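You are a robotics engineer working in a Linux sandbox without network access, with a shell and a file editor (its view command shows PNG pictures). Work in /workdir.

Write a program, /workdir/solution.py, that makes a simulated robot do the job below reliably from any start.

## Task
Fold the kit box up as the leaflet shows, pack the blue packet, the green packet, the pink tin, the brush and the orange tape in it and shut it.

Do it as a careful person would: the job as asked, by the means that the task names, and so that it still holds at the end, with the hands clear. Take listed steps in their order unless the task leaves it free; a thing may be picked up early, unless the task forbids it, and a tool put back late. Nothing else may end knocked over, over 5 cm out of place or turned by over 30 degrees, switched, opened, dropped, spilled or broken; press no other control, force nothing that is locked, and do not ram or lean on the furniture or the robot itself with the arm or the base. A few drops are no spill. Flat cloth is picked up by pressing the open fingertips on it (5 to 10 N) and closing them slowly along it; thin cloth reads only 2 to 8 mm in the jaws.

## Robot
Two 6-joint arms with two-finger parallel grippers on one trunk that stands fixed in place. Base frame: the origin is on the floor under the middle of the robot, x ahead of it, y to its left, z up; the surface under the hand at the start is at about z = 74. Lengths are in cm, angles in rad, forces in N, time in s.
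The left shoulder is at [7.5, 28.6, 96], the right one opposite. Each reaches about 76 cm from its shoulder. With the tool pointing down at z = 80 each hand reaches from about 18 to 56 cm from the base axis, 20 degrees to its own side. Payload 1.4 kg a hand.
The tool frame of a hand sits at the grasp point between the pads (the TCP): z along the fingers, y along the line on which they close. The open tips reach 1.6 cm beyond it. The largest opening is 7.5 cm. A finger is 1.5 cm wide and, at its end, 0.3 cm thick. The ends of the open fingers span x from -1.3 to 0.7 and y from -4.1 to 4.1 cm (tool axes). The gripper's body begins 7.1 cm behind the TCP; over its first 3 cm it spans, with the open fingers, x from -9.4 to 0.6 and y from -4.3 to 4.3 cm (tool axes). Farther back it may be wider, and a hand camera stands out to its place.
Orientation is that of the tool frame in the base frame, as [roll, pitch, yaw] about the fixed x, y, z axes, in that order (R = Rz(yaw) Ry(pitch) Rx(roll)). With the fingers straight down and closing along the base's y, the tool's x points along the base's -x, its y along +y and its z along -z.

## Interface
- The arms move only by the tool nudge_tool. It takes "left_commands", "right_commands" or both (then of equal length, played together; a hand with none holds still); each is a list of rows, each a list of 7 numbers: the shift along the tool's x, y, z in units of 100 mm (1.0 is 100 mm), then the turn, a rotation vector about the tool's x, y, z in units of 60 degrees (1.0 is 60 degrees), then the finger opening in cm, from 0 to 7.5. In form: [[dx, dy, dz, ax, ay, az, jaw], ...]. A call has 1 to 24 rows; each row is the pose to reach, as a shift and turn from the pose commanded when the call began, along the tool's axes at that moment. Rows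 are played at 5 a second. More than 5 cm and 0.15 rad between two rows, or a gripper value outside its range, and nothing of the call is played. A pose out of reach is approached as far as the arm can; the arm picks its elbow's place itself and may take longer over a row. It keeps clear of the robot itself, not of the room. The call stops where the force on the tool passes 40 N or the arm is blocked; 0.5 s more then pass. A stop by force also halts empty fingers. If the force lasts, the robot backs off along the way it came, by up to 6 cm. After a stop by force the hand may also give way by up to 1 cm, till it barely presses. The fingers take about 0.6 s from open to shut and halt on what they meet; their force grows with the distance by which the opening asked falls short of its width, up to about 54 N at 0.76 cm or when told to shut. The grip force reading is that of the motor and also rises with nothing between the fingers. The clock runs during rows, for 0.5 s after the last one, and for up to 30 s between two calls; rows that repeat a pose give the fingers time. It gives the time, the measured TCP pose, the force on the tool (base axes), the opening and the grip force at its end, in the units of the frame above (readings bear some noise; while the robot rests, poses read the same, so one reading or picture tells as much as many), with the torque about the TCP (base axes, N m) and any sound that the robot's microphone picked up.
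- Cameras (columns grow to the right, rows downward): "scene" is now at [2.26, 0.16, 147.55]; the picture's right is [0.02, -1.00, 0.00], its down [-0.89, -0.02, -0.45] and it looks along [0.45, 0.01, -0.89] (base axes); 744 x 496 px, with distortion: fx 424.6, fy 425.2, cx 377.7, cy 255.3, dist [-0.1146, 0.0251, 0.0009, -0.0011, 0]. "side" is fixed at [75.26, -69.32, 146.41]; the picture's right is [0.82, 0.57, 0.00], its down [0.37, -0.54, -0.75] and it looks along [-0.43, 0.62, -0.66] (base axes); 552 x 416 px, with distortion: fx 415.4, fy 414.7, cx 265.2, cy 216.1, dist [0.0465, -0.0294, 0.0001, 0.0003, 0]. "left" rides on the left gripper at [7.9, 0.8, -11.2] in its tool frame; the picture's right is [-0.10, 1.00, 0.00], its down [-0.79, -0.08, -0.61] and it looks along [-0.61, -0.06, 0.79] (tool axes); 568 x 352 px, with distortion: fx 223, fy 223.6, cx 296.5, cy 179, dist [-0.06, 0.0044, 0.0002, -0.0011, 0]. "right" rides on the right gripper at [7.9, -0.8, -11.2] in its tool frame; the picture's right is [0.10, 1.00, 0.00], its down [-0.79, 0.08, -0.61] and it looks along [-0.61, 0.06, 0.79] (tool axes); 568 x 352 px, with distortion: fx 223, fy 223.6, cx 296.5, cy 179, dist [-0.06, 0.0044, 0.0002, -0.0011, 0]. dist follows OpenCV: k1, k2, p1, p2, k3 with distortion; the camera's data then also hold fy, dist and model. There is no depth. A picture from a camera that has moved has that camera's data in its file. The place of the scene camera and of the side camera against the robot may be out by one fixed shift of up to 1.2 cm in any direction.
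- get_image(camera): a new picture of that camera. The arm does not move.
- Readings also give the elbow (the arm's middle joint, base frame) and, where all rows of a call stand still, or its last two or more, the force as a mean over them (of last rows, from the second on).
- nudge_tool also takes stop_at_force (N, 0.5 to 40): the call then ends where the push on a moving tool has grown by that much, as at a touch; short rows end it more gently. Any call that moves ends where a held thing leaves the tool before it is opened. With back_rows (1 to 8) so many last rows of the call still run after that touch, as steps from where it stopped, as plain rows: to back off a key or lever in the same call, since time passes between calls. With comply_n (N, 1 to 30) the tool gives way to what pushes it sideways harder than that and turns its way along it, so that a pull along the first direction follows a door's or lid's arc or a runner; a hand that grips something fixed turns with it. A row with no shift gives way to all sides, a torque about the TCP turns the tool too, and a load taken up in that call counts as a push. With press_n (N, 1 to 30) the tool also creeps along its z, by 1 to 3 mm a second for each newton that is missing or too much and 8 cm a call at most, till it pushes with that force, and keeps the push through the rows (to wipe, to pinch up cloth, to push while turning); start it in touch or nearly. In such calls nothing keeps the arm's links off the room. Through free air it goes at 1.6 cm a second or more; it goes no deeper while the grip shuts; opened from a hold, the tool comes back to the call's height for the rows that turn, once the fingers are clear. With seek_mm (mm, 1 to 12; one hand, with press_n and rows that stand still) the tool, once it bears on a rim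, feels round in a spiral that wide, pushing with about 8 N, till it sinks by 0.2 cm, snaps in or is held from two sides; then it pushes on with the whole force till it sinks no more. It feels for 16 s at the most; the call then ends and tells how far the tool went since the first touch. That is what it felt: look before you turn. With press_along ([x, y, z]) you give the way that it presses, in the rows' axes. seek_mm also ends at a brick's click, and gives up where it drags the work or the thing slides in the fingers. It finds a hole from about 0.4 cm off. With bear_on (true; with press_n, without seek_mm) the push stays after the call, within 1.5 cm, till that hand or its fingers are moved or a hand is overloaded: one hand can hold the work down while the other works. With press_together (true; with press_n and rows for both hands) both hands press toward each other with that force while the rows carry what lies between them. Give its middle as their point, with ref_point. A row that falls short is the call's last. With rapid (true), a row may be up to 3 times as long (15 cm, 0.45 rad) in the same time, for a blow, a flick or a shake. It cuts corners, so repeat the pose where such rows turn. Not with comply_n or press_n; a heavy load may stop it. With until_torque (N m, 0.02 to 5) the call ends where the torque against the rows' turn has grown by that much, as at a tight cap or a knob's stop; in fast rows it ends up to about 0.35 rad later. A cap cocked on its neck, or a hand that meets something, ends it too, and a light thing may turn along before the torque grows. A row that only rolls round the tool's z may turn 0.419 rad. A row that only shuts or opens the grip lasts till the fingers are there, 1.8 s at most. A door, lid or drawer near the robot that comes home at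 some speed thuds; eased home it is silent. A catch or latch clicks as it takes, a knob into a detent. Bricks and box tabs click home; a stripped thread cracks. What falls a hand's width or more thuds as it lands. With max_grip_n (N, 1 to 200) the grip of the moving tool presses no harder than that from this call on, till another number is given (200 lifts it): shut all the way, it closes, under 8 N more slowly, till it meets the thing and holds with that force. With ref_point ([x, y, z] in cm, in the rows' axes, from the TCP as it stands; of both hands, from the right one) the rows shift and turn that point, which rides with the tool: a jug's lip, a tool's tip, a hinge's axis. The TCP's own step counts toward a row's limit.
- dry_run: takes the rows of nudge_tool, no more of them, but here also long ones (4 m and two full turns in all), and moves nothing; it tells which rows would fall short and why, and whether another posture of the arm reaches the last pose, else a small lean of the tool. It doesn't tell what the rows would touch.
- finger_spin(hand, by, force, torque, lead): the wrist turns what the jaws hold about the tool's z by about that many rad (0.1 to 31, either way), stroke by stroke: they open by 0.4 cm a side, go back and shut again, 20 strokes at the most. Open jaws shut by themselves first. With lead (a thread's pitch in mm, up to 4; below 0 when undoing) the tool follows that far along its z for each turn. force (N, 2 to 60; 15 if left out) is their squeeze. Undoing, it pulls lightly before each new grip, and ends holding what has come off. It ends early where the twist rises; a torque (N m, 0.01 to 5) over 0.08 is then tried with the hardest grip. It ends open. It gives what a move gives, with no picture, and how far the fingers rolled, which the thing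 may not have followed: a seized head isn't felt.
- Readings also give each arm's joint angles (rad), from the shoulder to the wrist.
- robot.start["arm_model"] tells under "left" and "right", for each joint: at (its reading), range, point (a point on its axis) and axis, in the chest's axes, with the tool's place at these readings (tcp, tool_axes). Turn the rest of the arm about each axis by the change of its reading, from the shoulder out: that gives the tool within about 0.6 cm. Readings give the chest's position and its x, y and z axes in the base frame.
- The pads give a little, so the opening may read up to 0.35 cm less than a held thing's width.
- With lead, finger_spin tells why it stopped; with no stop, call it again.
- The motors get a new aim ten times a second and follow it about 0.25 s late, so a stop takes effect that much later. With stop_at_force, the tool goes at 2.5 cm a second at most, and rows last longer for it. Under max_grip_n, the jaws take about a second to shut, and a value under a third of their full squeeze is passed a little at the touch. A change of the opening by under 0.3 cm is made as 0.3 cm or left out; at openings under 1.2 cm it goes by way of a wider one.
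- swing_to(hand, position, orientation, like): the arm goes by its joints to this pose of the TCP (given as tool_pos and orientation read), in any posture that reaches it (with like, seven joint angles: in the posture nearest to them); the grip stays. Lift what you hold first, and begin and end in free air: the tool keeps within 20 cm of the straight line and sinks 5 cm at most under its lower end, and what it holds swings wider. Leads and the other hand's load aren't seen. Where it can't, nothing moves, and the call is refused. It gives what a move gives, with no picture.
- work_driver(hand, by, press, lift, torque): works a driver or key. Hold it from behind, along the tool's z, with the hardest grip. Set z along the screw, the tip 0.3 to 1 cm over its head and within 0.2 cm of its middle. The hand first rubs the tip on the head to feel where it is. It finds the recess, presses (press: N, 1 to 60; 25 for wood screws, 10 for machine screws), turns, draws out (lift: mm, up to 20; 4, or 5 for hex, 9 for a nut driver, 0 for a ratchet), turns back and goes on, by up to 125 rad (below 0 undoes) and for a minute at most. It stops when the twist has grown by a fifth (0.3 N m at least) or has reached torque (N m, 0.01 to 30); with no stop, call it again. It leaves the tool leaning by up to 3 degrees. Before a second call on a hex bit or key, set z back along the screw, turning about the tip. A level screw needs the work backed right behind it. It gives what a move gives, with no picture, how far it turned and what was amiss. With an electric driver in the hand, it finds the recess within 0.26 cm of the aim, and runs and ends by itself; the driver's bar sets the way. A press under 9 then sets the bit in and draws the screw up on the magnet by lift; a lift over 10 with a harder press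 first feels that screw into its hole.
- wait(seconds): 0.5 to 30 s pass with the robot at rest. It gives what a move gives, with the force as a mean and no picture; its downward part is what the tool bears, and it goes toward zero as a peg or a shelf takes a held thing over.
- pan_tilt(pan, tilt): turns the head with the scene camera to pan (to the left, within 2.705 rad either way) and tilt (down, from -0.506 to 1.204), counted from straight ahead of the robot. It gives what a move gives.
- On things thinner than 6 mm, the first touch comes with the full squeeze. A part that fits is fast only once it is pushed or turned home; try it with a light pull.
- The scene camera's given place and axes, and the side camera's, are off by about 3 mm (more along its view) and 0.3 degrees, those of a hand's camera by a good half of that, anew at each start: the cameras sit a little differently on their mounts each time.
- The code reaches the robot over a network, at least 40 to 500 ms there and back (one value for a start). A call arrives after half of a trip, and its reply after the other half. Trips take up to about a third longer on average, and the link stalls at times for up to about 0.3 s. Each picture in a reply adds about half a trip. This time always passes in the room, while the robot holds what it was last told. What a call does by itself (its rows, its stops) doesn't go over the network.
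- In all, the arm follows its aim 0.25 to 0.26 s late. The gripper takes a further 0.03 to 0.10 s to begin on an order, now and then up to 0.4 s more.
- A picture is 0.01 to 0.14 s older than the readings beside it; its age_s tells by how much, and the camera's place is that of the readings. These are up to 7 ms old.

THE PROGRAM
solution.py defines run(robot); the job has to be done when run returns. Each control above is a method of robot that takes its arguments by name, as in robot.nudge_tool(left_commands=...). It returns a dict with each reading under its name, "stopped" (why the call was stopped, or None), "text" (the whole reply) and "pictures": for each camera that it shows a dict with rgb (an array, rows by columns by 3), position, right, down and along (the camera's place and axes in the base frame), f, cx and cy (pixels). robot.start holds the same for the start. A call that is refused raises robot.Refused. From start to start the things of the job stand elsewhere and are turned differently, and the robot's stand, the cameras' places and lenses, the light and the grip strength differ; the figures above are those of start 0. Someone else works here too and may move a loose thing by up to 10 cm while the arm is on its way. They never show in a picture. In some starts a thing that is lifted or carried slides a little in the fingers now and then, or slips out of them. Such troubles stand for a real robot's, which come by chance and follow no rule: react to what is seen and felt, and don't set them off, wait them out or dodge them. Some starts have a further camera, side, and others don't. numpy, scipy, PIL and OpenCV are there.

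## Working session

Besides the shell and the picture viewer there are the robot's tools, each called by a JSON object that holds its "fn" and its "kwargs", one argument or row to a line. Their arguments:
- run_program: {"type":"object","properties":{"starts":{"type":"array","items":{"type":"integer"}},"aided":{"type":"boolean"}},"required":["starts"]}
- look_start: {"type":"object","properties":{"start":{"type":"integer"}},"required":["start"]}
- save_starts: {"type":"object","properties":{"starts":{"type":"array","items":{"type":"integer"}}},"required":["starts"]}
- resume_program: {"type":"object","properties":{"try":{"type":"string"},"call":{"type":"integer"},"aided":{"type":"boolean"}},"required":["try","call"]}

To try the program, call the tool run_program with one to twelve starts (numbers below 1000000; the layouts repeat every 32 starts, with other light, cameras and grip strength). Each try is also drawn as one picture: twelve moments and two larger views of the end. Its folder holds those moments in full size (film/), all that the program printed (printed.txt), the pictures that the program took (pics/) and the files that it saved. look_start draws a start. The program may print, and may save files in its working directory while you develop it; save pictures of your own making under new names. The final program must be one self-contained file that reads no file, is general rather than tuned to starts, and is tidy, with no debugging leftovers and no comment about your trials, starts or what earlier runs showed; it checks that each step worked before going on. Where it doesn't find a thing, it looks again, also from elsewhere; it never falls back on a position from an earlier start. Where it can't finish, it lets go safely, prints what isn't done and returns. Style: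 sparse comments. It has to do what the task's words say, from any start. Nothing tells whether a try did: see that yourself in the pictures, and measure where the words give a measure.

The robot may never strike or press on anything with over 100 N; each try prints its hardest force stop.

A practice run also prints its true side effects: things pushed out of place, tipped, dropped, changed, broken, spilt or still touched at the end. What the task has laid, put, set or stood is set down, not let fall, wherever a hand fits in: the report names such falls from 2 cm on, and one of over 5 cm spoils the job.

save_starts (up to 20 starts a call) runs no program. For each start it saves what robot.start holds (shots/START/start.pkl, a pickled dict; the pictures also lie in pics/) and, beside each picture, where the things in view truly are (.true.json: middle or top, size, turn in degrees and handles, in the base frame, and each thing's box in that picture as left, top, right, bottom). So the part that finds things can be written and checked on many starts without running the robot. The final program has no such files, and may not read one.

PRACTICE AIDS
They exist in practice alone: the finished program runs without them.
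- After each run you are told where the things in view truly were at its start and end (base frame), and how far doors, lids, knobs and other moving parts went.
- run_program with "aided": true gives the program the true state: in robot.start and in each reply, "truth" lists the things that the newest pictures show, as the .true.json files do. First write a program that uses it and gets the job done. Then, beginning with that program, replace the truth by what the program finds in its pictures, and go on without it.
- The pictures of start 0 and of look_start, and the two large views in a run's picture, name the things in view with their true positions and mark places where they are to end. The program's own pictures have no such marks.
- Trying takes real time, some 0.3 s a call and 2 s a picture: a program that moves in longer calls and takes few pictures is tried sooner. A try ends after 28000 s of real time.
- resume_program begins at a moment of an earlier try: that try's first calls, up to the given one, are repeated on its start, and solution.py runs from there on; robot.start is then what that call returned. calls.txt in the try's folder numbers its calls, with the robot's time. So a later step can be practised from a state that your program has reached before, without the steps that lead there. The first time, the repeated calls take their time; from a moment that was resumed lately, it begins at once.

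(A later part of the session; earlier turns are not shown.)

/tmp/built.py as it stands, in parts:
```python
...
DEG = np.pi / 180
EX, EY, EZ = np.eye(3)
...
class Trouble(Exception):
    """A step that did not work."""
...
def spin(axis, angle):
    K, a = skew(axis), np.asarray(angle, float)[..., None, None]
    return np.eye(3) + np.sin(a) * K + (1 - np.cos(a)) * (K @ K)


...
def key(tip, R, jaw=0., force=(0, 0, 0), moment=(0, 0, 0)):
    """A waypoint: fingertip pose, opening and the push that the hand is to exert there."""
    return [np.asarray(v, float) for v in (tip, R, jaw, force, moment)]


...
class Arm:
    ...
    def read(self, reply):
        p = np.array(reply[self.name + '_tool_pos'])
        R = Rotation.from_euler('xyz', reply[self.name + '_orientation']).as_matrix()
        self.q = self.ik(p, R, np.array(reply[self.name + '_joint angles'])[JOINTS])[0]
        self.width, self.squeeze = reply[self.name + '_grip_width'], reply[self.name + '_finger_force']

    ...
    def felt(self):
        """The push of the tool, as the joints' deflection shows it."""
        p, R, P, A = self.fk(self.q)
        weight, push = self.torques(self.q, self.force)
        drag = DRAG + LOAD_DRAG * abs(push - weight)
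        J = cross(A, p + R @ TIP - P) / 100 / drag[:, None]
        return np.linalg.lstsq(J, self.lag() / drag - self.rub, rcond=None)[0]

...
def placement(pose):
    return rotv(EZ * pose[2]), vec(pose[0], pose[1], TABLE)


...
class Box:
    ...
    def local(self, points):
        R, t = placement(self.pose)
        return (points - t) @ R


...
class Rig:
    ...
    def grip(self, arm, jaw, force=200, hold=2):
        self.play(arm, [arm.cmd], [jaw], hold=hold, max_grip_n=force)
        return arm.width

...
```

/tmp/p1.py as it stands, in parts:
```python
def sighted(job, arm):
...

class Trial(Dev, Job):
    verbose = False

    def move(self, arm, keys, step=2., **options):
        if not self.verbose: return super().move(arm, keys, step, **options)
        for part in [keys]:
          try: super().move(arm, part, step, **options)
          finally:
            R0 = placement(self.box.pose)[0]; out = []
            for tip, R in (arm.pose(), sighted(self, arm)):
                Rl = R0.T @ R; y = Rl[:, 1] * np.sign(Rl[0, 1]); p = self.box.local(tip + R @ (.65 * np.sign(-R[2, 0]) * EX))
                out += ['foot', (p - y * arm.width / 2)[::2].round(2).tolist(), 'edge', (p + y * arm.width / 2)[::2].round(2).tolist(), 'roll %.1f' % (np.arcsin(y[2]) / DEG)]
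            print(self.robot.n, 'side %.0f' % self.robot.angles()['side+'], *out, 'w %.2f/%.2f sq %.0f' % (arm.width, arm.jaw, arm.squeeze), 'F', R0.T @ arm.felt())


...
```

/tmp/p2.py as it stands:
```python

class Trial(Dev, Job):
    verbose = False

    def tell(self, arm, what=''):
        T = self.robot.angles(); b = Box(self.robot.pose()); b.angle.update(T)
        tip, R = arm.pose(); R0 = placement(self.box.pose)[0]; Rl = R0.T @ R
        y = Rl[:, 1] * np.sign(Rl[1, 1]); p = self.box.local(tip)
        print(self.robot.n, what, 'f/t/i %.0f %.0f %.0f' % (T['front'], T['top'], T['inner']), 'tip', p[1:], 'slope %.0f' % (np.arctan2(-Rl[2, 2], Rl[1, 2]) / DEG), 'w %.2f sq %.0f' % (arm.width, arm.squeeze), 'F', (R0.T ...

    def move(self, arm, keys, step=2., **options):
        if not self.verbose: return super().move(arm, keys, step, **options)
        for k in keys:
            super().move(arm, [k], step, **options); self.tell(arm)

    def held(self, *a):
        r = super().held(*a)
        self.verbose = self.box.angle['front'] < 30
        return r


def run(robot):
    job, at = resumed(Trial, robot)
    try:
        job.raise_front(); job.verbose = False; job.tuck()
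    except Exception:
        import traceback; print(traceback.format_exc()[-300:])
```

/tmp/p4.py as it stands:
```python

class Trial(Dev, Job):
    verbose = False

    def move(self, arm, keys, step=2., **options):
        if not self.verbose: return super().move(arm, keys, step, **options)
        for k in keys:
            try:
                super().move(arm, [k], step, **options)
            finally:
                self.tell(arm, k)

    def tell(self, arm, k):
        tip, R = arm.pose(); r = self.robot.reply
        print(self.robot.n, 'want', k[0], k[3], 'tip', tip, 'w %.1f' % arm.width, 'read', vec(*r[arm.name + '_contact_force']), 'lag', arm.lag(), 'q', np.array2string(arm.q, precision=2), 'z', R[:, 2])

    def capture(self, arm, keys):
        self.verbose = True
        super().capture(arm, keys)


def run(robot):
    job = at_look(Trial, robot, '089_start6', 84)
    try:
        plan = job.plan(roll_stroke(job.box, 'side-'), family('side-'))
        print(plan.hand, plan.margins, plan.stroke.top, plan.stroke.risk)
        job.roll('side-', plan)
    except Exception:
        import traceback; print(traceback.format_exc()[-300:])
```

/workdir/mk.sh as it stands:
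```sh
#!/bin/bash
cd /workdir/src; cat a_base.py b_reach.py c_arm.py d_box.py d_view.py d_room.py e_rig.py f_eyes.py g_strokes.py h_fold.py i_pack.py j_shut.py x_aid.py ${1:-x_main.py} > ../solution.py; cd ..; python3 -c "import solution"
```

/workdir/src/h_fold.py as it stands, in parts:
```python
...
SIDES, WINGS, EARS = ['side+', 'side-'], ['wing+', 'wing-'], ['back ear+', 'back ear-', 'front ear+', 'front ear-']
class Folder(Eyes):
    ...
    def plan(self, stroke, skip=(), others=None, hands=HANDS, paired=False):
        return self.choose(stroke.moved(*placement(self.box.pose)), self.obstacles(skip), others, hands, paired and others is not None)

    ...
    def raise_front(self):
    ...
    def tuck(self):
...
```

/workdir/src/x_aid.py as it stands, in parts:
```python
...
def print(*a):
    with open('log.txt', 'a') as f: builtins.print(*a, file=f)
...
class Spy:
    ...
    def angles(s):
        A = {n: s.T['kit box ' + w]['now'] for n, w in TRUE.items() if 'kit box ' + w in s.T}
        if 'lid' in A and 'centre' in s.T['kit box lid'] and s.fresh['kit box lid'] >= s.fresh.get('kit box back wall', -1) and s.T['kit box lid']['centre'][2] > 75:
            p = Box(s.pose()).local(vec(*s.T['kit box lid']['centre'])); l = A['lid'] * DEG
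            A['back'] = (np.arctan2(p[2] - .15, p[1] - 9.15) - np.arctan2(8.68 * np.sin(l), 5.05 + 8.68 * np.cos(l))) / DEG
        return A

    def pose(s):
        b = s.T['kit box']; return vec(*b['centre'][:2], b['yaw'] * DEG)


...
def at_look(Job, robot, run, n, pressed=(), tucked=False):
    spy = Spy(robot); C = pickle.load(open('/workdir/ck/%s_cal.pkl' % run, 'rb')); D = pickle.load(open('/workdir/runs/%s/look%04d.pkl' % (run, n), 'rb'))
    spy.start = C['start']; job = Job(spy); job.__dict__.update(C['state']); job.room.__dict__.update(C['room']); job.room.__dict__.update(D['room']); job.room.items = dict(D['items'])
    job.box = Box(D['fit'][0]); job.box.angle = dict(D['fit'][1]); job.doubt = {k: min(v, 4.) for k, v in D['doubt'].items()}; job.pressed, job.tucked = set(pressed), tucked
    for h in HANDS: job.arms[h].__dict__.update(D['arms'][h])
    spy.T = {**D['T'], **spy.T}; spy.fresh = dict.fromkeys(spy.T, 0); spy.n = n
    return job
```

View /workdir/runs/090_start6/film.png

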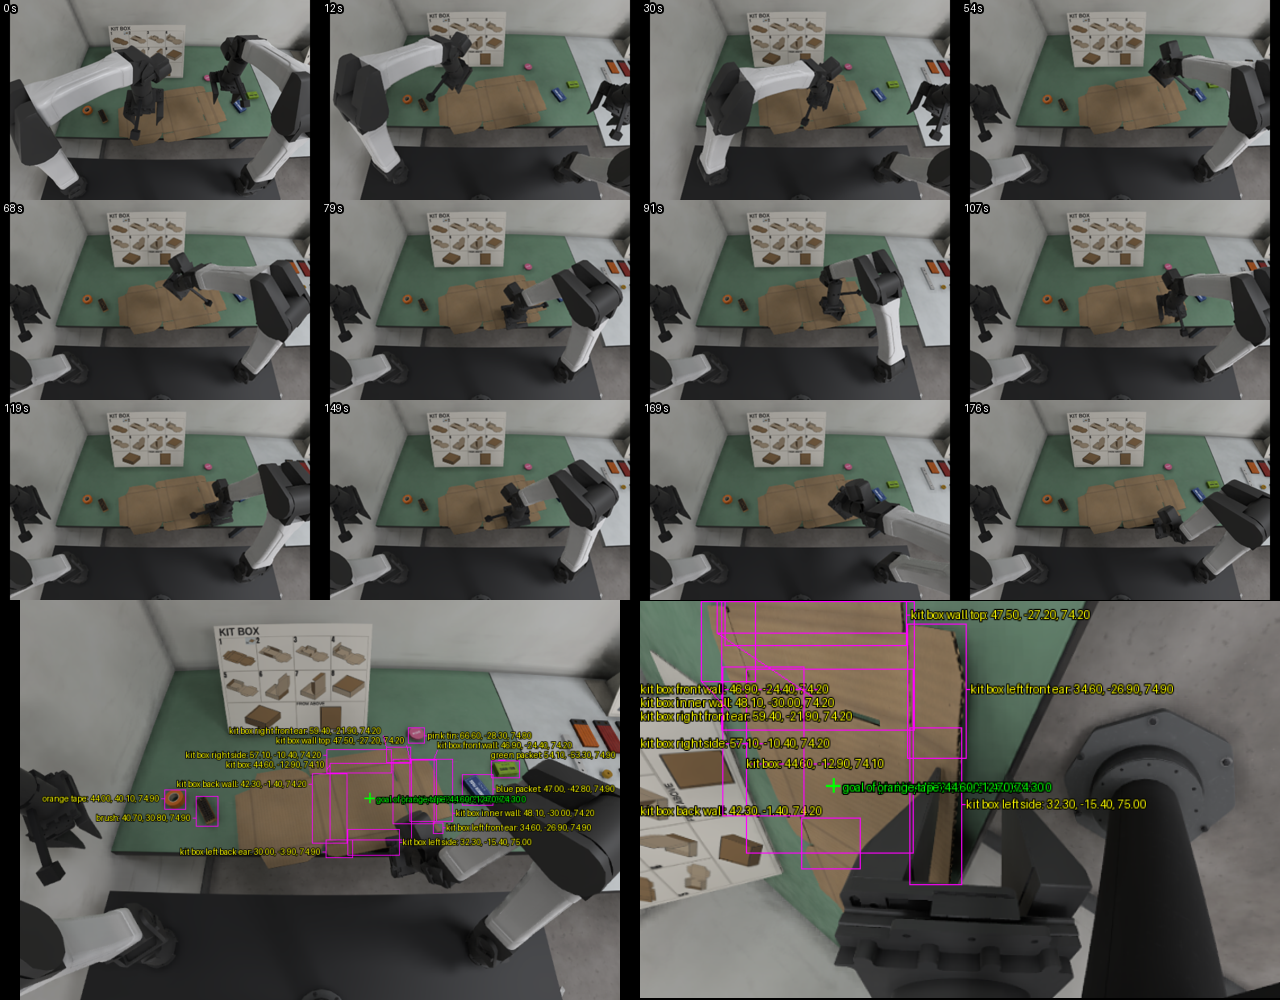

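```bash
cd /workdir; cat src/d_room.py
```

```text
# ---------------------------------------------------------------- the table and what is on it

# length, width, height of the coloured part, tone
ITEMS = {'blue packet': (8., 4.5, 1.8, (-.3, .45)), 'green packet': (6.5, 4., 1.8, (-.26, -1.)), 'pink tin': (4.6, 4.6, .5, (.6, .3)),
         'brush': (8., 3., 1.8, (.12, -.2)), 'orange tape': (5., 5., 1.8, (.52, -.6))}
CELL, LEVEL = .25, TABLE + .9
CHART = np.stack(np.meshgrid(np.arange(10, 112, CELL), np.arange(-76, 76, CELL), 0., indexing='ij'), -1)[:, :, 0]
SHEET, SLOPE = (42.5, 31.5), 75 * DEG                    # the leaflet on its stand


def disc(radius):
    return cv2.getStructuringElement(cv2.MORPH_ELLIPSE, (2 * int(radius / CELL) + 1,) * 2)


def opened(chart, radius):
    return cv2.morphologyEx(np.float32(chart), cv2.MORPH_OPEN, disc(radius))


def closed(chart, radius):
    return cv2.morphologyEx(np.float32(chart), cv2.MORPH_CLOSE, disc(radius))


def on_sheet(across, up):
    return along(across, EY) + along(up, vec(np.cos(SLOPE), 0, np.sin(SLOPE)))


def placed(points, poses):
    return points @ np.swapaxes(spin(EZ, poses[..., 2]), -1, -2) + (poses * vec(1, 1, 0) + TABLE * EZ)[..., None, :]


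def charted(view, points):
    """The cells of the chart, as pixels, in front of which a view shows the points."""
    shadow = view.C + along((view.C[2] - LEVEL) / np.maximum(view.C[2] - points[..., 2], 1), points - view.C)
    return (shadow - CHART[0, 0])[..., 1::-1] / CELL


def girth(name, grow=0.):
    """Points round an item's foot."""
    length, width = ITEMS[name][:2]
    round_ = along(np.cos(np.arange(24) * np.pi / 12), EX) + along(np.sin(np.arange(24) * np.pi / 12), EY)
    return (round_ if length == width else round_ / abs(round_).max(1)[:, None]) * (vec(length, width, 0) / 2 + grow)


class Room:
    """The table's edges, the leaflet's pose and those of the items, as last seen."""

    def __init__(self):
        self.near, self.far, self.right, self.left = -99., 199., -199., 199.
        self.leaflet, self.items, self.handled = None, {}, set()
        self.bare = np.zeros(CHART.shape[:2], np.uint8)

    def survey(self, view, random):
        self.bare |= opened(view.likeness(CHART + TABLE * EZ, 1) > .3, 1.) > 0
        count, labels, stats = cv2.connectedComponentsWithStats(self.bare)[:3]
        top = CHART[(stats[:, 4] > 1500)[labels] & (labels > 0)]
        if len(top) < 8000:
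            return False
        (self.near, self.right, _), (self.far, self.left, _) = np.percentile(top, (.05, 99.95), axis=0)

        w, (across, up) = SHEET[0] / 2, grid(np.linspace(-1, 1, 15), (.4, 1.2, 3, 7, 12, 18))
        edge, rise = grid((-1, 1), np.arange(1, 14))
        paper = np.vstack([on_sheet(across * (w - .5), up), on_sheet(edge * (w - 1.3), rise)])
        around = np.vstack([on_sheet(across * w, 0) - along(up / 4 + .3, EX), on_sheet(edge * (w + .7), rise)])

        def score(poses):
            seen = view.likeness(placed(paper, poses), 1)
            beside = view.likeness(placed(around, poses), 1)
            return beside.clip(-.3).sum(1) - np.maximum(seen, 3 * seen).sum(1) - 999 * (poses[:, 0] > self.far - 10)

        crowd = random.uniform((self.near + 20, self.right + w, -.4), (self.far - 10, self.left - w, .4), (1500, 3))
        pose, best = search(score, crowd, vec(1.5, 2, .06), random, 9)
        self.best = best
        if best > 150:
            self.leaflet = pose
        return self.leaflet is not None

    def evidence(self, view, box):
        """For each item a chart of what speaks for it (1) and against it (-1)."""
        pixels = view.pixels(CHART + LEVEL * EZ)
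        tone, light, free = pick(view.tone, pixels), pick(view.maps, pixels)[..., 2], pick(np.float32(~view.robot), pixels) > .9

        def behind(shapes):
            mask = np.zeros(light.shape, np.uint8)
            for corners in shapes:
                cv2.fillConvexPoly(mask, cv2.convexHull(np.round(charted(view, corners)).astype(np.int32)), 1)
            return cv2.dilate(mask, disc(.4)) > 0

        R, t = stacked_frames(box.pose, box.angles())
        panels = [panel.corners @ R.T + t for panel, R, t in zip(PANELS.values(), R[0], t[0])]
        free &= ~behind([np.maximum(corners, (0, -999, TABLE + 2.5)) for corners in panels if corners[:, 2].max() > TABLE + 3])
        x, y = CHART[..., 0], CHART[..., 1]
        around = behind([placed(on_sheet(*grid(vec(-.5, .5) * SHEET[0], (0, SHEET[1]))), self.leaflet)])
        around |= (x < self.near - 4) | (x > self.far) | (y < self.right) | (y > self.left)
        tones = np.vstack([[item[3] for item in ITEMS.values()], TONES * vec(1, 1.2, 1)[:, None]])
        off = dict(zip([*ITEMS, 'grey', 'card', 'table'], norm(tone - tones[:, None, None].astype(np.float32))))
        grey, brush = off.pop('grey'), off.pop('brush')
        signs = {name: np.clip((np.min([v for n, v in off.items() if n != name], 0) - off[name]) / .15, -1, 1) for name in off}
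        coloured = np.max([signs[name] for name in ITEMS if name in signs], 0) > 0
        bare = free & (off['table'] < .15)
        dark = np.median(light[bare]) - light if bare.any() else 0 * light
        ground = opened(light, .4)
        sunken = (closed(ground, 1.8) - ground) * ('brush' in self.handled)
        signs = {name: signs[name] * np.clip((grey - .08) / .12, 0, 1) for name in ITEMS if name in signs}
        signs = {name: np.maximum(sign, 2 * closed(sign > .1, 2.2) - 1) for name, sign in signs.items()}
        signs['brush'] = np.where(behind(panels), (sunken - .2) / .1, np.minimum((off['table'] - .19) / .07, (dark - .1) / .1)).clip(-1, 1)
        signs['brush'][(closed(coloured, 1.) > 0) | (x < self.near)] = -1
        return {name: smooth(np.where(around, -1, sign) * free, 1.) for name, sign in signs.items()}

    def spot(self, view, box, random):
        """The poses of the items that a view shows well enough, on the table or on the card."""
        found = {}; self.misfit = {}; self.maps = self.evidence(view, box)
        for name, signs in self.maps.items():
            height = ITEMS[name][2]
            points = np.array([[girth(name, grow) + z * EZ for z in (1.8 - height, 1.8)] for grow in (-1, -.45, .45, .9)])

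            def marks(poses):
                seen = pick(signs, charted(view, placed(points.reshape(-1, 3), poses))).reshape(-1, *points.shape[:-1]).min(2)
                return seen[:, :2].mean((1, 2)), -seen[:, 2:].mean((1, 2))

            peaks, crowd = smooth(signs, 4) - smooth(signs, 12) / 2, []
            for k in range(4):
                i, j = np.unravel_index(peaks.argmax(), peaks.shape)
                crowd.append(CHART[i, j] + random.normal(size=(60, 3)) * vec(.8, .8, 3))
                peaks[max(i - 16, 0):i + 16, max(j - 16, 0):j + 16] = -9
            pose = search(lambda poses: np.average(marks(poses), 0, (3, 2)), np.vstack(crowd), vec(.5, .5, .15), random, 8)[0]
            self.misfit[name] = np.ravel(marks(pose[None])), pose
            inside, outside = marks(pose[None])
            if inside > .12 and outside > .35 and inside + outside > 1.05:
                found[name] = pose
        return found

    def gap(self, balls):
        """The gap between covered arms and the leaflet or the wall beside the table."""
        gaps = self.left + 1 - balls[..., 1]
        if self.leaflet is not None:
            R, t = placement(self.leaflet)
            x, y, z = np.moveaxis((balls - t) @ R, -1, 0)
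            beyond = np.stack([z * np.cos(SLOPE) - x * np.sin(SLOPE), abs(y) - SHEET[0] / 2, z - SHEET[1]], -1)
            gaps = np.minimum(gaps, norm(beyond.clip(0)) + np.minimum(beyond.max(-1), 0))
        return (gaps - RADII).min(-1) - .5

    def footing(self, tip, R, jaw, force):
        """How well the table bears fingertips that press down, or feel their way along it."""
        inside = tip[..., 0] - self.near - 1 - abs(R[..., 0, 1]) * jaw / 2 * (force[..., 2] > -5)
        return np.where((force[..., 2] < -2.5) & (tip[..., 2] < TABLE + 2.5), 2 * inside, 9).min(-1)

    def rim_gap(self, points):
        """How far points are inside the table's edges and in front of the leaflet."""
        R, t = placement(self.leaflet)
        (x, y), (ahead, aside) = points.T[:2], ((points - t) @ R).T[:2]
        return np.minimum.reduce([x - self.near, self.left - y, y - self.right, np.maximum(-ahead, abs(aside) - SHEET[0] / 2)])

    def top(self, name, pose):
        return placed(np.vstack([girth(name), 0 * EZ]) + 1.8 * EZ, pose)

    def loose(self, skip=()):
        return np.vstack([self.top(name, pose) for name, pose in self.items.items() if name not in skip] + [np.zeros((0, 3))])

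    def poise(self, rims, pose, contents):
        """How much nearer to the table's edge the box could safely lie."""
        return min(rims[:, 0].mean() - 6, pose[0] - (9 if contents else 6)) - self.near

    def fit(self, rims, contents):
        """How much room the box has to spare, on the table and among the things."""
        low, loose = rims[rims[:, 2] < TABLE + 2.5][::2, :2], self.loose(contents)[:, :2]
        return min(self.rim_gap(np.maximum(rims, (self.near + 9, -999, 0))).min() - 1.5, norm(low[:, None] - loose).min(initial=9) - .8)
```

```bash
cd /workdir; python3 - <<'EOF'
s=open('/tmp/p4.py').read()
s=s.replace("""        self.verbose = True
        super().capture(arm, keys)""","""        self.verbose = True
        a, b = keys[:2]
        keys = [key(a[0] + (b[0] - a[0]) * t, a[1], a[2], b[3] * t) for t in np.linspace(0, 1, 7)]
        self.move(arm, keys)
        raise Trouble('end')""")
s=s.replace("'z', R[:, 2])","'cmd', np.array2string(arm.cmd, precision=2))")
open('/tmp/p4.py','w').write(s)
EOF
./mk.sh /tmp/p4.py
```

```text
(no output)
```

{"fn": "resume_program", "kwargs": {
  "try": "089_start6",
  "call": 84,
  "aided": true
}}

```text
start 6: the program ran to its end; ended at 182 s after 11 calls; force stops 1, the hardest at 43 N; side effects: none; picture: runs/091_start6/film.png
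truly, at the start (base frame, cm): kit box middle [44.1, -13.2, 74.1], turned 11.0 degrees; blue packet middle [47.0, -42.8, 74.9], turned 25.0 degrees; kit box inside top [44.1, -13.0, 74.3], turned 11.0 degrees; green packet middle [54.1, -53.3, 74.9], turned 97.0 degrees; pink tin middle [66.6, -28.3, 74.8], turned -65.0 degrees; brush middle [40.7, 30.8, 74.9], turned 32.0 degrees; orange tape middle [44.0, 40.1, 74.9], turned -26.0 degrees; kit box left front ear middle [33.8, -27.1, 74.1], turned to -0.0 degrees (shut 90.0, open 0.0); kit box front wall middle [46.3, -24.7, 74.1], turned to -0.0 degrees (shut 90.0, open 0.0); kit box wall top middle [46.8, -27.5, 74.1], turned to -0.0 degrees (shut 90.0, open 0.0); kit box left side middle [31.6, -15.5, 74.1], turned to 0.0 degrees (shut 90.0, open 0.0); kit box left lid wing middle [28.4, 7.5, 74.1], turned to 0.0 degrees (shut 90.0, open 0.0); kit box inner wall middle [47.4, -30.3, 74.1], turned to -0.0 degrees (shut 90.0, open 0.0); kit box left back ear middle [29.5, -4.0, 74.1], turned to 0.0 degrees (shut 90.0, open 0.0); kit box lid middle [39.9, 9.4, 74.1], turned to -0.0 degrees (shut 90.0, open 0.0); kit box back wall middle [42.0, -1.6, 74.1], turned to -0.0 degrees (shut 90.0, open 0.0)
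truly, at the end (base frame, cm): kit box middle [44.6, -12.9, 74.1], turned 11.0 degrees; blue packet middle [47.0, -42.8, 74.9], turned 25.0 degrees; kit box inside top [44.6, -12.7, 74.3], turned 11.0 degrees; green packet middle [54.1, -53.3, 74.9], turned 97.0 degrees; pink tin middle [66.6, -28.3, 74.8], turned -65.0 degrees; brush middle [40.7, 30.8, 74.9], turned 32.0 degrees; orange tape middle [44.0, 40.1, 74.9], turned -26.0 degrees; kit box left front ear middle [34.6, -26.9, 74.9], turned to 0.0 degrees (shut 90.0, open 0.0); kit box left side middle [32.3, -15.4, 75.0], turned to 18.2 degrees (shut 90.0, open 0.0); kit box front wall middle [46.9, -24.4, 74.2], turned to 0.2 degrees (shut 90.0, open 0.0); kit box wall top middle [47.5, -27.2, 74.2], turned to -0.0 degrees (shut 90.0, open 0.0); kit box inner wall middle [48.1, -30.0, 74.2], turned to -0.0 degrees (shut 90.0, open 0.0); kit box left back ear middle [30.0, -3.9, 74.9], turned to 0.1 degrees (shut 90.0, open 0.0); kit box back wall middle [42.3, -1.4, 74.2], turned to 0.0 degrees (shut 90.0, open 0.0); kit box right front ear middle [59.4, -21.9, 74.2], turned to 0.1 degrees (shut 90.0, open 0.0); kit box right side middle [57.1, -10.4, 74.2], turned to 0.0 degrees (shut 90.0, open 0.0)
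truly, parts that move: kit box left front ear turns from 90 (shut) to 0 (open) degrees: -0 at the start, -0 to -0 on the way, 0 at the end; kit box front wall turns from 90 (shut) to 0 (open) degrees: -0 at the start, -0 to 0.2 on the way, 0.2 at the end; kit box wall top turns from 90 (shut) to 0 (open) degrees: -0 at the start, -0 to -0 on the way, -0 at the end; kit box left side turns from 90 (shut) to 0 (open) degrees: 0 at the start, 0 to 18.2 on the way, 18.2 at the end; kit box left lid wing turns from 90 (shut) to 0 (open) degrees: 0 at the start, 0 to 0 on the way, 0 at the end; kit box inner wall turns from 90 (shut) to 0 (open) degrees: -0 at the start, -0 to -0 on the way, -0 at the end; kit box left back ear turns from 90 (shut) to 0 (open) degrees: 0 at the start, 0 to 0.1 on the way, 0.1 at the end; kit box lid turns from 90 (shut) to 0 (open) degrees: -0 at the start, -0 to -0 on the way, -0 at the end
```

```bash
cd /workdir; cat runs/091_start6/log.txt | cut -c1-260 | head -12
```

```text
right [ 2.2  7.2  3.1  8.9  1.8  2.7 17.4 11.4 19. ] [120.] [0.7]
89 want [ 30.9 -22.6  78.7] [ 0.  0. -0.] tip [ 30.7 -22.8  78.6] w 3.9 read [ 0.1 -1.5  1.2] lag [ 0.3  0.4  0.2 -0.2  0.1 -0.1] q [ 0.6  -0.03  2.91 -0.26  1.78 -1.24] cmd [ 0.6  -0.02  2.91 -0.28  1.79 -1.25]
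90 want [ 31.2 -22.5  78.1] [ 0.   0.  -0.5] tip [ 31.1 -22.6  78. ] w 3.9 read [-1.4  0.3  0.9] lag [-0.4  0.9 -1.  -0.2 -0.1 -0.1] q [ 0.58  0.02  2.9  -0.3   1.76 -1.25] cmd [ 0.58  0.03  2.89 -0.32  1.75 -1.25]
91 want [ 31.6 -22.5  77.5] [ 0.  0. -1.] tip [ 31.1 -22.4  77.2] w 3.9 read [-1.7 -0.7  1.7] lag [-0.5  1.1 -1.4 -0.1 -0.  -0.1] q [ 0.58  0.07  2.9  -0.35  1.75 -1.25] cmd [ 0.57  0.09  2.88 -0.36  1.75 -1.26]
92 want [ 31.9 -22.4  77. ] [ 0.   0.  -1.5] tip [ 31.2 -22.5  76.5] w 3.9 read [-1.4  0.6  1.4] lag [-0.7  0.9 -1.1 -0.2 -0.1 -0.1] q [ 0.57  0.13  2.89 -0.39  1.75 -1.25] cmd [ 0.56  0.14  2.88 -0.4   1.74 -1.27]
93 want [ 32.3 -22.3  76.4] [ 0.  0. -2.] tip [ 31.4 -22.6  75.8] w 3.9 read [-1.1  0.6  0.9] lag [-0.6  1.1 -1.6 -0.  -0.1 -0. ] q [ 0.56  0.18  2.89 -0.44  1.74 -1.27] cmd [ 0.55  0.2   2.87 -0.44  1.73 -1.27]
94 want [ 32.7 -22.3  75.8] [ 0.   0.  -2.5] tip [ 31.5 -22.5  75.3] w 3.9 read [-6.9  1.2  9. ] lag [-0.8  2.3 -1.4 -0.3 -0.1 -0.1] q [ 0.56  0.22  2.88 -0.45  1.74 -1.27] cmd [ 0.55  0.25  2.86 -0.48  1.73 -1.28]
    95 stopped in row 2 (right hand): the force on the tool passed its limit at 43 N (the readings are from after the stop); the commanded pose is now the measured one
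95 want [ 33.  -22.2  75.2] [ 0.  0. -3.] tip [ 31.4 -22.6  75.2] w 3.9 read [-4.1  1.4  8.6] lag [0. 0. 0. 0. 0. 0.] q [ 0.56  0.22  2.88 -0.45  1.75 -1.27] cmd [ 0.56  0.22  2.88 -0.45  1.75 -1.27]
^^^^
  File "solution.py", line 836, in play
    raise Trouble(f"the {arm.name} arm {reply['stopped']}")
```

```bash
cd /workdir; ls runs/089_start15 | grep look04[234] | tr '\n' ' '; python3 - <<'EOF'
s=open('/tmp/p1.py').read()
open('/tmp/sighted.py','w').write(s[:s.index('class Trial')])
EOF
cat /tmp/sighted.py > /tmp/p2.py; cat >> /tmp/p2.py <<'EOF'
class Trial(Dev, Job):
    verbose = False

    def tell(self, arm, k):
        out = []; R0 = placement(self.box.pose)[0]
        for tip, R in (k[:2], arm.pose(), sighted(self, arm)):
            Rl = R0.T @ R; out += [self.box.local(tip)[1:].round(2).tolist(), '%.0f' % (np.arctan2(-Rl[2, 2], Rl[1, 2]) / DEG)]
        T = self.robot.angles()
        print(self.robot.n, 'f/t/i %.0f %.0f %.0f' % (T['front'], T['top'], T['inner']), *out, 'w %.2f sq %.0f' % (arm.width, arm.squeeze), 'F', (R0.T @ arm.felt())[1:])

    def move(self, arm, keys, step=2., **options):
        if not self.verbose: return super().move(arm, keys, step, **options)
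        for k in keys:
            super().move(arm, [k], step, **options); self.tell(arm, k)

    def held(self, *a):
        r = super().held(*a)
        self.verbose = self.box.angle['front'] < 30
        print('z', placement(self.box.pose)[0].T @ r[1][0][1][:, 2], 'x', placement(self.box.pose)[0].T @ r[1][0][1][:, 0], self.box.local(r[1][0][0]))
        return r


def run(robot):
    job = at_look(Trial, robot, '089_start15', 424, SIDES)
    try:
        job.raise_front(); job.verbose = False
    except Exception:
        import traceback; print(traceback.format_exc()[-300:])
EOF
./mk.sh /tmp/p2.py
```

```text
look0424.pkl look0427.pkl look0430.pkl look0434.pkl look0441.pkl look0444.pkl 
```

{"fn": "resume_program", "kwargs": {
  "try": "089_start15",
  "call": 424,
  "aided": true
}}

```text
start 15: the program ran to its end; ended at 865 s after 23 calls; force stops 2, the hardest at 40 N; side effects: wj kit inner is still touched; wj kit lid is still touched; picture: runs/092_start15/film.png
truly, at the start (base frame, cm): kit box middle [42.2, -1.2, 74.1], turned -21.0 degrees; blue packet middle [33.6, -26.2, 74.9], turned 51.0 degrees; kit box inside top [42.3, -1.1, 74.3], turned -21.0 degrees; green packet middle [45.7, -33.4, 74.9], turned 141.0 degrees; pink tin middle [54.9, -23.4, 74.8], turned -99.0 degrees; brush middle [40.7, 37.8, 74.9], turned -4.0 degrees; orange tape middle [50.8, 57.0, 74.9], turned 40.0 degrees; kit box left front ear middle [26.1, -7.5, 74.1], turned to -0.0 degrees (shut 90.0, open 0.0); kit box wall top middle [36.9, -14.8, 74.1], turned to -0.0 degrees (shut 90.0, open 0.0); kit box front wall middle [37.9, -12.2, 74.1], turned to -0.0 degrees (shut 90.0, open 0.0); kit box inner wall middle [35.8, -17.5, 74.1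], turned to -0.0 degrees (shut 90.0, open 0.0); kit box left side middle [30.4, 3.4, 74.1], turned to 0.0 degrees (shut 90.0, open 0.0); kit box left back ear middle [34.7, 14.3, 74.1], turned to 0.0 degrees (shut 90.0, open 0.0); kit box right front ear middle [49.7, -16.8, 74.1], turned to -0.0 degrees (shut 90.0, open 0.0); kit box left lid wing middle [39.9, 24.7, 74.1], turned to 0.0 degrees (shut 90.0, open 0.0); kit box right side middle [54.1, -5.9, 74.1], turned to 0.0 degrees (shut 90.0, open 0.0)
truly, at the end (base frame, cm): kit box middle [45.7, 2.6, 74.2], turned -2.0 degrees; blue packet middle [33.6, -26.2, 74.9], turned 51.0 degrees; kit box inside top [45.7, 2.7, 74.3], turned -2.0 degrees; green packet middle [45.7, -33.4, 74.9], turned 141.0 degrees; pink tin middle [54.9, -23.4, 74.8], turned -99.0 degrees; brush middle [30.2, 43.0, 74.9], turned 24.0 degrees; orange tape middle [50.8, 57.0, 74.9], turned 40.0 degrees; kit box inner wall middle [45.0, -14.2, 76.1], turned to 23.0 degrees (shut 90.0, open 0.0); kit box wall top middle [45.1, -12.0, 74.3], turned to 19.9 degrees (shut 90.0, open 0.0); kit box front wall middle [45.2, -9.1, 74.1], turned to -0.0 degrees (shut 90.0, open 0.0); kit box lid middle [46.6, 25.5, 74.1], turned to 0.1 degrees (shut 90.0, open 0.0); kit box back wall middle [46.1, 14.3, 74.2], turned to -0.1 degrees (shut 90.0, open 0.0); kit box right back ear middle [53.5, 11.5, 76.9], turned to 82.4 degrees (shut 90.0, open 0.0); kit box left front ear middle [37.9, -6.1, 76.9], turned to 88.0 degrees (shut 90.0, open 0.0); kit box right lid wing middle [58.3, 25.4, 74.2], turned to 0.2 degrees (shut 90.0, open 0.0); kit box right front ear middle [52.7, -6.9, 76.9], turned to 83.7 degrees (shut 90.0, open 0.0)
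truly, parts that move: kit box left front ear turns from 90 (shut) to 0 (open) degrees: -0 at the start, -61 to 166.6 on the way, 88 at the end; kit box wall top turns from 90 (shut) to 0 (open) degrees: -0 at the start, -0 to 29.5 on the way, 19.9 at the end; kit box front wall turns from 90 (shut) to 0 (open) degrees: -0 at the start, -3.6 to 2.4 on the way, -0 at the end; kit box inner wall turns from 90 (shut) to 0 (open) degrees: -0 at the start, -0 to 23 on the way, 23 at the end; kit box left side turns from 90 (shut) to 0 (open) degrees: 0 at the start, 0 to 157 on the way, 86.6 at the end; kit box left back ear turns from 90 (shut) to 0 (open) degrees: 0 at the start, -60.9 to 168.3 on the way, 88.5 at the end; kit box right front ear turns from 90 (shut) to 0 (open) degrees: -0 at the start, -38 to 157.7 on the way, 83.7 at the end; kit box left lid wing turns from 90 (shut) to 0 (open) degrees: 0 at the start, 0 to 0.2 on the way, 0.2 at the end
```

```bash
cd /workdir; cat runs/092_start15/log.txt | cut -c1-260 | head -22
```

```text
z [ 0.6  0.5 -0.6] x [-0.8  0.4 -0.5] [ -1.2 -20.7   5.4]
436 f/t/i 0 10 12 [-20.65, 5.37] 52 [-20.5, 5.11] 52 [-20.65, 5.45] 52 w 3.58 sq 0 F [-1.6  2.3]
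438 f/t/i 0 10 12 [-18.05, 2.04] 52 [-18.06, 1.92] 52 [-18.42, 2.29] 52 w 3.58 sq 0 F [ 0.4 -0.9]
440 f/t/i -0 11 12 [-16.75, 2.04] 52 [-16.96, 1.91] 52 [-17.24, 2.22] 52 w 3.58 sq 0 F [ 0.6 -0.4]
442 f/t/i 0 14 14 [-17.46, 1.48] 52 [-17.48, 1.45] 52 [-17.82, 1.75] 52 w 1.79 sq 0 F [ 0.4 -0.8]
444 f/t/i 2 16 15 [-16.59, 3.37] 52 [-17.1, 3.0] 54 [-17.41, 2.43] 52 w 1.51 sq 0 F [ 1.2 -0.1]
446 f/t/i -0 16 21 [-15.68, 2.2] 52 [-16.72, 1.5] 55 [-17.09, 1.69] 55 w 1.04 sq 7 F [ 3.2 -4. ]
    447 stopped in row 3 (right hand): the held thing left the tool; the commanded pose is now the measured one
ns)
           ~~~~~~~~~~~~^^^^^^^^^^^^^^^^^^^^^^^^^^^^^^^^^^
  File "solution.py", line 836, in play
    raise Trouble(f"the {arm.name} arm {reply['stopped']}")
<run_path>.Trouble: the right arm stopped in row 3 (right hand): the held thing left the tool; the commanded pose is now the measured one
```

```bash
cd /workdir; cat /tmp/sighted.py > /tmp/p5.py; cat >> /tmp/p5.py <<'EOF'
class Trial(Dev, Job):
    def tell(self, arm, what=''):
        R0 = placement(self.box.pose)[0]; tip, R = arm.pose(); Rl = R0.T @ R
        T = self.robot.angles()
        print(self.robot.n, what, 'f/t/i %.0f %.0f %.0f' % (T['front'], T['top'], T['inner']), self.box.local(tip)[1:], '%.0f' % (np.arctan2(-Rl[2, 2], Rl[1, 2]) / DEG), 'w %.2f sq %.0f' % (arm.width, arm.squeeze), 'F', (R0.T @ arm.felt())[1:], self.robot.T['kit box']['centre'][2], 'click' in self.heard)

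    def seat(self, plan, foot, R):
        arm, u = plan.arm, placement(self.box.pose)[0][:, 0]
        self.tell(arm, 'start')
        for high, turn, moment in ((2., 20, 120), (1.3, 24, 160)):
            if 'click' in self.heard: return
            self.move(arm, [key(arm.pose()[0], R)])
            self.grip(arm, 1.7)
            tip = foot + high * EZ
            self.move(arm, [key(tip, R, 1.7)])
            self.grip(arm, 0, hold=4); self.tell(arm, 'grip')
            for k in (.25, .5, .75, 1):
                self.move(arm, [key(tip, spin(u, -turn * k * DEG) @ R, 0, -14 * min(1, 2 * k) * EZ, -moment * min(1, 2 * k) * u)], step=.7); self.tell(arm, k)
            self.move(arm, [key(tip, R)], step=.7); self.tell(arm, 'back')


def run(robot):
    job = at_look(Trial, robot, '089_start15', 475, SIDES)
    try:
        job.tuck()
    except Exception:
        import traceback; print(traceback.format_exc()[-300:])
EOF
./mk.sh /tmp/p5.py
```

```text
(no output)
```

{"fn": "resume_program", "kwargs": {
  "try": "089_start15",
  "call": 475,
  "aided": true
}}

```text
start 15: the program ran to its end; ended at 978 s after 33 calls; force stops 0; side effects: wj kit lid is still touched; picture: runs/093_start15/film.png
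truly, at the start (base frame, cm): kit box middle [42.2, -1.2, 74.1], turned -21.0 degrees; blue packet middle [33.6, -26.2, 74.9], turned 51.0 degrees; kit box inside top [42.3, -1.1, 74.3], turned -21.0 degrees; green packet middle [45.7, -33.4, 74.9], turned 141.0 degrees; pink tin middle [54.9, -23.4, 74.8], turned -99.0 degrees; brush middle [40.7, 37.8, 74.9], turned -4.0 degrees; orange tape middle [50.8, 57.0, 74.9], turned 40.0 degrees; kit box left front ear middle [26.1, -7.5, 74.1], turned to -0.0 degrees (shut 90.0, open 0.0); kit box wall top middle [36.9, -14.8, 74.1], turned to -0.0 degrees (shut 90.0, open 0.0); kit box front wall middle [37.9, -12.2, 74.1], turned to -0.0 degrees (shut 90.0, open 0.0); kit box inner wall middle [35.8, -17.5, 74.1], turned to -0.0 degrees (shut 90.0, open 0.0); kit box left side middle [30.4, 3.4, 74.1], turned to 0.0 degrees (shut 90.0, open 0.0); kit box left back ear middle [34.7, 14.3, 74.1], turned to 0.0 degrees (shut 90.0, open 0.0); kit box right front ear middle [49.7, -16.8, 74.1], turned to -0.0 degrees (shut 90.0, open 0.0); kit box left lid wing middle [39.9, 24.7, 74.1], turned to 0.0 degrees (shut 90.0, open 0.0); kit box right side middle [54.1, -5.9, 74.1], turned to 0.0 degrees (shut 90.0, open 0.0)
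truly, at the end (base frame, cm): kit box middle [45.5, 1.5, 74.2], turned -2.0 degrees; blue packet middle [33.6, -26.2, 74.9], turned 51.0 degrees; kit box inside top [45.5, 1.7, 74.3], turned -2.0 degrees; green packet middle [45.7, -33.4, 74.9], turned 141.0 degrees; pink tin middle [54.9, -23.4, 74.8], turned -99.0 degrees; brush middle [30.2, 43.0, 74.9], turned 24.0 degrees; orange tape middle [50.8, 57.0, 74.9], turned 40.0 degrees; kit box inner wall middle [45.1, -8.4, 79.7], turned to 71.2 degrees (shut 90.0, open 0.0); kit box lid middle [46.4, 24.4, 74.1], turned to 0.1 degrees (shut 90.0, open 0.0); kit box back wall middle [46.0, 13.3, 74.1], turned to -0.1 degrees (shut 90.0, open 0.0); kit box wall top middle [45.0, -10.7, 78.5], turned to 37.4 degrees (shut 90.0, open 0.0); kit box right back ear middle [53.4, 10.4, 76.9], turned to 82.2 degrees (shut 90.0, open 0.0); kit box right lid wing middle [58.1, 24.3, 74.2], turned to 0.3 degrees (shut 90.0, open 0.0); kit box front wall middle [45.1, -9.2, 76.2], turned to 52.2 degrees (shut 90.0, open 0.0); kit box left front ear middle [37.7, -7.1, 76.9], turned to 88.1 degrees (shut 90.0, open 0.0); kit box right front ear middle [52.6, -7.9, 76.9], turned to 84.0 degrees (shut 90.0, open 0.0)
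truly, parts that move: kit box left front ear turns from 90 (shut) to 0 (open) degrees: -0 at the start, -0 to 96.3 on the way, 88.1 at the end; kit box wall top turns from 90 (shut) to 0 (open) degrees: -0 at the start, -0 to 67.5 on the way, 37.4 at the end; kit box front wall turns from 90 (shut) to 0 (open) degrees: -0 at the start, -0.1 to 90.7 on the way, 52.2 at the end; kit box inner wall turns from 90 (shut) to 0 (open) degrees: -0 at the start, -0 to 122.4 on the way, 71.2 at the end; kit box left side turns from 90 (shut) to 0 (open) degrees: 0 at the start, 0 to 86.6 on the way, 86.6 at the end; kit box left back ear turns from 90 (shut) to 0 (open) degrees: 0 at the start, 0 to 88.5 on the way, 88.4 at the end; kit box right front ear turns from 90 (shut) to 0 (open) degrees: -0 at the start, -0 to 93.1 on the way, 84 at the end; kit box left lid wing turns from 90 (shut) to 0 (open) degrees: 0 at the start, 0 to 0.2 on the way, 0.2 at the end
```

```bash
cd /workdir; cat runs/093_start15/log.txt | cut -c1-200 | head -22
```

```text
485 943s tuck r m2.9 -0.61 [-0.4 -8.6  0.9] 0.95 49.7 | [46.  3. -2.] [0.6 0.6 0.8]  fro 50/90 top 46/59 inn 103/179 s+ 86~86 fe+ 85/90 be+ 82/82 s- 87~87 fe- 90/90 be- 87~88
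485 start f/t/i 90 59 121 [-8.6  0.9] 88 w 0.95 sq 50 F [-1.8  1.5] 74.4 False
489 grip f/t/i 90 58 121 [-8.5  3.1] 90 w 0.90 sq 50 F [-0.6  3.7] 76.0 False
490 0.25 f/t/i 90 60 119 [-8.8  2. ] 96 w 0.84 sq 50 F [-2.4 -3.3] 74.8 False
491 0.5 f/t/i 90 62 117 [-8.7  2.4] 99 w 0.95 sq 50 F [-3.1 -8.5] 74.9 False
492 0.75 f/t/i 90 64 116 [-8.6  3.5] 103 w 0.98 sq 50 F [-2.7 -9.5] 75.4 False
493 1 f/t/i 90 65 115 [-8.9  2.2] 108 w 1.15 sq 50 F [ 0.1 -1.4] 75.8 False
494 back f/t/i 90 59 120 [-8.7  1.6] 91 w 0.84 sq 50 F [-0.6  8.8] 74.7 False
498 grip f/t/i 90 59 120 [-8.8  1.9] 90 w 0.84 sq 50 F [-0.3  1. ] 74.9 False
499 0.25 f/t/i 90 62 117 [-8.9  1.9] 96 w 0.87 sq 50 F [-2.3 -4.5] 74.6 False
500 0.5 f/t/i 90 65 115 [-8.8  2.8] 101 w 1.01 sq 50 F [ -3.5 -12.9] 75.0 False
501 0.75 f/t/i 90 67 113 [-8.9  3.1] 106 w 1.32 sq 50 F [ -2.9 -12.6] 75.2 False
502 1 f/t/i 91 68 112 [-8.5  2.4] 108 w 1.37 sq 50 F [3.8 8.6] 75.5 False
503 back f/t/i 90 60 119 [-7.9  2. ] 89 w 0.84 sq 50 F [-2.   7.5] 74.2 False
508 978s tucked r m2.9 False False | [46.  2. -2.] [0.6 0.6 0.1]  fro 51/52 top 51/37 inn 109/109 fe+ 85/84
```

```bash
cd /workdir; cat > /tmp/p5.py <<'EOF'
class Trial(Dev, Job):
    verbose = False

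    def tell(self, arm, k):
        R0 = placement(self.box.pose)[0]; out = []
        for tip, R in (k[:2], arm.pose()):
            Rl = R0.T @ R; out += [self.box.local(tip)[1:], '%.0f' % (np.arctan2(-Rl[2, 2], Rl[1, 2]) / DEG)]
        T = self.robot.angles()
        print(self.robot.n, 'f/t/i %.0f %.0f %.0f' % (T['front'], T['top'], T['inner']), *out, 'w %.2f sq %.0f' % (arm.width, arm.squeeze), 'F', (R0.T @ arm.felt())[1:], self.robot.T['kit box']['centre'][2], 'click' in self.heard)

    def move(self, arm, keys, step=2., **options):
        if not self.verbose: return super().move(arm, keys, step, **options)
        for k in keys:
            super().move(arm, [k], step, **options); self.tell(arm, k)

    def held(self, *a):
        r = super().held(*a)
        self.verbose = True
        return r

    def seat(self, *a):
        raise Trouble('end')


def run(robot):
    job = at_look(Trial, robot, '089_start15', 441, SIDES)
    try:
        job.tuck()
    except Exception:
        import traceback; print(traceback.format_exc()[-100:])
EOF
./mk.sh /tmp/p5.py
```

```text
(no output)
```

{"fn": "resume_program", "kwargs": {
  "try": "089_start15",
  "call": 441,
  "aided": true
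}}

```text
start 15: the program ran to its end; ended at 897 s after 17 calls; force stops 0; side effects: wj kit is still touched; wj kit front is still touched; wj kit inner is still touched; wj kit lid is still touched; picture: runs/094_start15/film.png
truly, at the start (base frame, cm): kit box middle [42.2, -1.2, 74.1], turned -21.0 degrees; blue packet middle [33.6, -26.2, 74.9], turned 51.0 degrees; kit box inside top [42.3, -1.1, 74.3], turned -21.0 degrees; green packet middle [45.7, -33.4, 74.9], turned 141.0 degrees; pink tin middle [54.9, -23.4, 74.8], turned -99.0 degrees; brush middle [40.7, 37.8, 74.9], turned -4.0 degrees; orange tape middle [50.8, 57.0, 74.9], turned 40.0 degrees; kit box left front ear middle [26.1, -7.5, 74.1], turned to -0.0 degrees (shut 90.0, open 0.0); kit box wall top middle [36.9, -14.8, 74.1], turned to -0.0 degrees (shut 90.0, open 0.0); kit box front wall middle [37.9, -12.2, 74.1], turned to -0.0 degrees (shut 90.0, open 0.0); kit box inner wall middle [35.8, -17.5, 74.1], turned to -0.0 degrees (shut 90.0, open 0.0); kit box left side middle [30.4, 3.4, 74.1], turned to 0.0 degrees (shut 90.0, open 0.0); kit box left back ear middle [34.7, 14.3, 74.1], turned to 0.0 degrees (shut 90.0, open 0.0); kit box right front ear middle [49.7, -16.8, 74.1], turned to -0.0 degrees (shut 90.0, open 0.0); kit box left lid wing middle [39.9, 24.7, 74.1], turned to 0.0 degrees (shut 90.0, open 0.0); kit box right side middle [54.1, -5.9, 74.1], turned to 0.0 degrees (shut 90.0, open 0.0)
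truly, at the end (base frame, cm): kit box middle [45.4, 2.2, 74.7], turned -3.0 degrees; blue packet middle [33.6, -26.2, 74.9], turned 51.0 degrees; kit box inside top [45.4, 2.4, 74.8], turned -3.0 degrees; green packet middle [45.7, -33.4, 74.9], turned 141.0 degrees; pink tin middle [54.9, -23.4, 74.8], turned -99.0 degrees; brush middle [30.2, 43.0, 74.9], turned 24.0 degrees; orange tape middle [50.8, 57.0, 74.9], turned 40.0 degrees; kit box front wall middle [45.0, -6.8, 77.8], turned to 90.5 degrees (shut 90.0, open 0.0); kit box inner wall middle [45.1, -5.9, 78.2], turned to 122.4 degrees (shut 90.0, open 0.0); kit box wall top middle [45.0, -6.3, 80.5], turned to 49.2 degrees (shut 90.0, open 0.0); kit box left front ear middle [37.7, -6.1, 77.9], turned to 89.9 degrees (shut 90.0, open 0.0); kit box lid middle [46.4, 25.1, 74.1], turned to 0.1 degrees (shut 90.0, open 0.0); kit box back wall middle [45.9, 13.9, 74.1], turned to 3.3 degrees (shut 90.0, open 0.0); kit box right front ear middle [52.4, -6.8, 77.9], turned to 89.9 degrees (shut 90.0, open 0.0); kit box right back ear middle [53.3, 11.2, 76.8], turned to 82.3 degrees (shut 90.0, open 0.0); kit box right lid wing middle [58.1, 24.9, 74.2], turned to 0.3 degrees (shut 90.0, open 0.0)
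truly, parts that move: kit box left front ear turns from 90 (shut) to 0 (open) degrees: -0 at the start, -0 to 96.3 on the way, 89.9 at the end; kit box wall top turns from 90 (shut) to 0 (open) degrees: -0 at the start, -0 to 49.2 on the way, 49.2 at the end; kit box front wall turns from 90 (shut) to 0 (open) degrees: -0 at the start, -0.1 to 90.7 on the way, 90.5 at the end; kit box inner wall turns from 90 (shut) to 0 (open) degrees: -0 at the start, -0 to 123.2 on the way, 122.4 at the end; kit box left side turns from 90 (shut) to 0 (open) degrees: 0 at the start, 0 to 86.6 on the way, 86.6 at the end; kit box left back ear turns from 90 (shut) to 0 (open) degrees: 0 at the start, 0 to 88.5 on the way, 88.4 at the end; kit box right front ear turns from 90 (shut) to 0 (open) degrees: -0 at the start, -0 to 93.1 on the way, 89.9 at the end; kit box left lid wing turns from 90 (shut) to 0 (open) degrees: 0 at the start, 0 to 0.2 on the way, 0.2 at the end
```

```bash
cd /workdir; cat runs/094_start15/log.txt | cut -c1-200 | head -22
```

```text
445 f/t/i 45 15 30 [-17.8  12. ] 62 [-17.9  11.8] 62 w 5.24 sq 0 F [ 0.4 -0.5] 74.2 False
446 f/t/i 45 15 30 [-17.8   7. ] 62 [-18.    6.8] 62 w 5.24 sq 0 F [ 0.6 -0.7] 74.2 False
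447 f/t/i 45 15 30 [-15.8   7. ] 62 [-15.8   6.9] 62 w 5.24 sq 0 F [ 0.2 -0.2] 74.2 False
448 f/t/i 59 16 32 [-13.9   7.7] 64 [-13.5   7.6] 63 w 5.24 sq 0 F [0.2 0.5] 74.2 False
449 f/t/i 72 17 34 [-12.    7.8] 65 [-11.4   7.8] 64 w 5.24 sq 0 F [0.4 0.1] 74.2 False
450 f/t/i 80 20 39 [-10.1   7.6] 66 [-9.8  7.4] 66 w 5.24 sq 0 F [ 0.9 -1.1] 74.2 False
451 f/t/i 78 20 40 [-10.5   7.6] 66 [-10.1   7.3] 66 w 5.24 sq 0 F [ 0.9 -1. ] 74.2 False
452 f/t/i 87 25 47 [-8.8  6.9] 68 [-8.3  6.5] 68 w 5.24 sq 0 F [ 0.1 -0.9] 74.2 False
453 f/t/i 85 37 77 [-7.7  5.4] 72 [-8.1  4.4] 74 w 4.68 sq 1 F [-1.2 -4.3] 74.2 False
454 f/t/i 89 37 104 [-7.7  4. ] 74 [-8.5  2.8] 76 w 4.68 sq 1 F [-2.  -4.2] 74.1 False
455 f/t/i 89 33 113 [-7.7  2.9] 78 [-8.   1.1] 80 w 4.28 sq 2 F [-2.2 -2.7] 74.2 False
456 f/t/i 90 34 117 [-8.1  1.9] 83 [-7.7  0.7] 83 w 3.11 sq 2 F [-1.5 -0.7] 74.2 False
457 f/t/i 90 37 123 [-8.5  1.4] 87 [-7.9  0.6] 86 w 2.38 sq 11 F [-1.  -0.5] 74.2 False
458 f/t/i 90 49 122 [-9.2  1.4] 90 [-8.3  1.5] 88 w 1.51 sq 43 F [-1.6 -1.8] 74.7 False
458 897s tuck r m2.9 -0.35 [-0.6 -8.3  1.5] 1.51 42.7 | [46.  3. -2.] [0.6 0.6 0.7]  fro 43/90 top 43/49 inn 46/172 bac 0/3 s+ 84~86 fe+ 85/90 be+ 82/82 s- 86~87 fe- 88/90 be- 87~88
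^^^^^^^^^
  File "solution.py", line 2290, in seat
    raise Trouble('end')
<run_path>.Trouble: end
```

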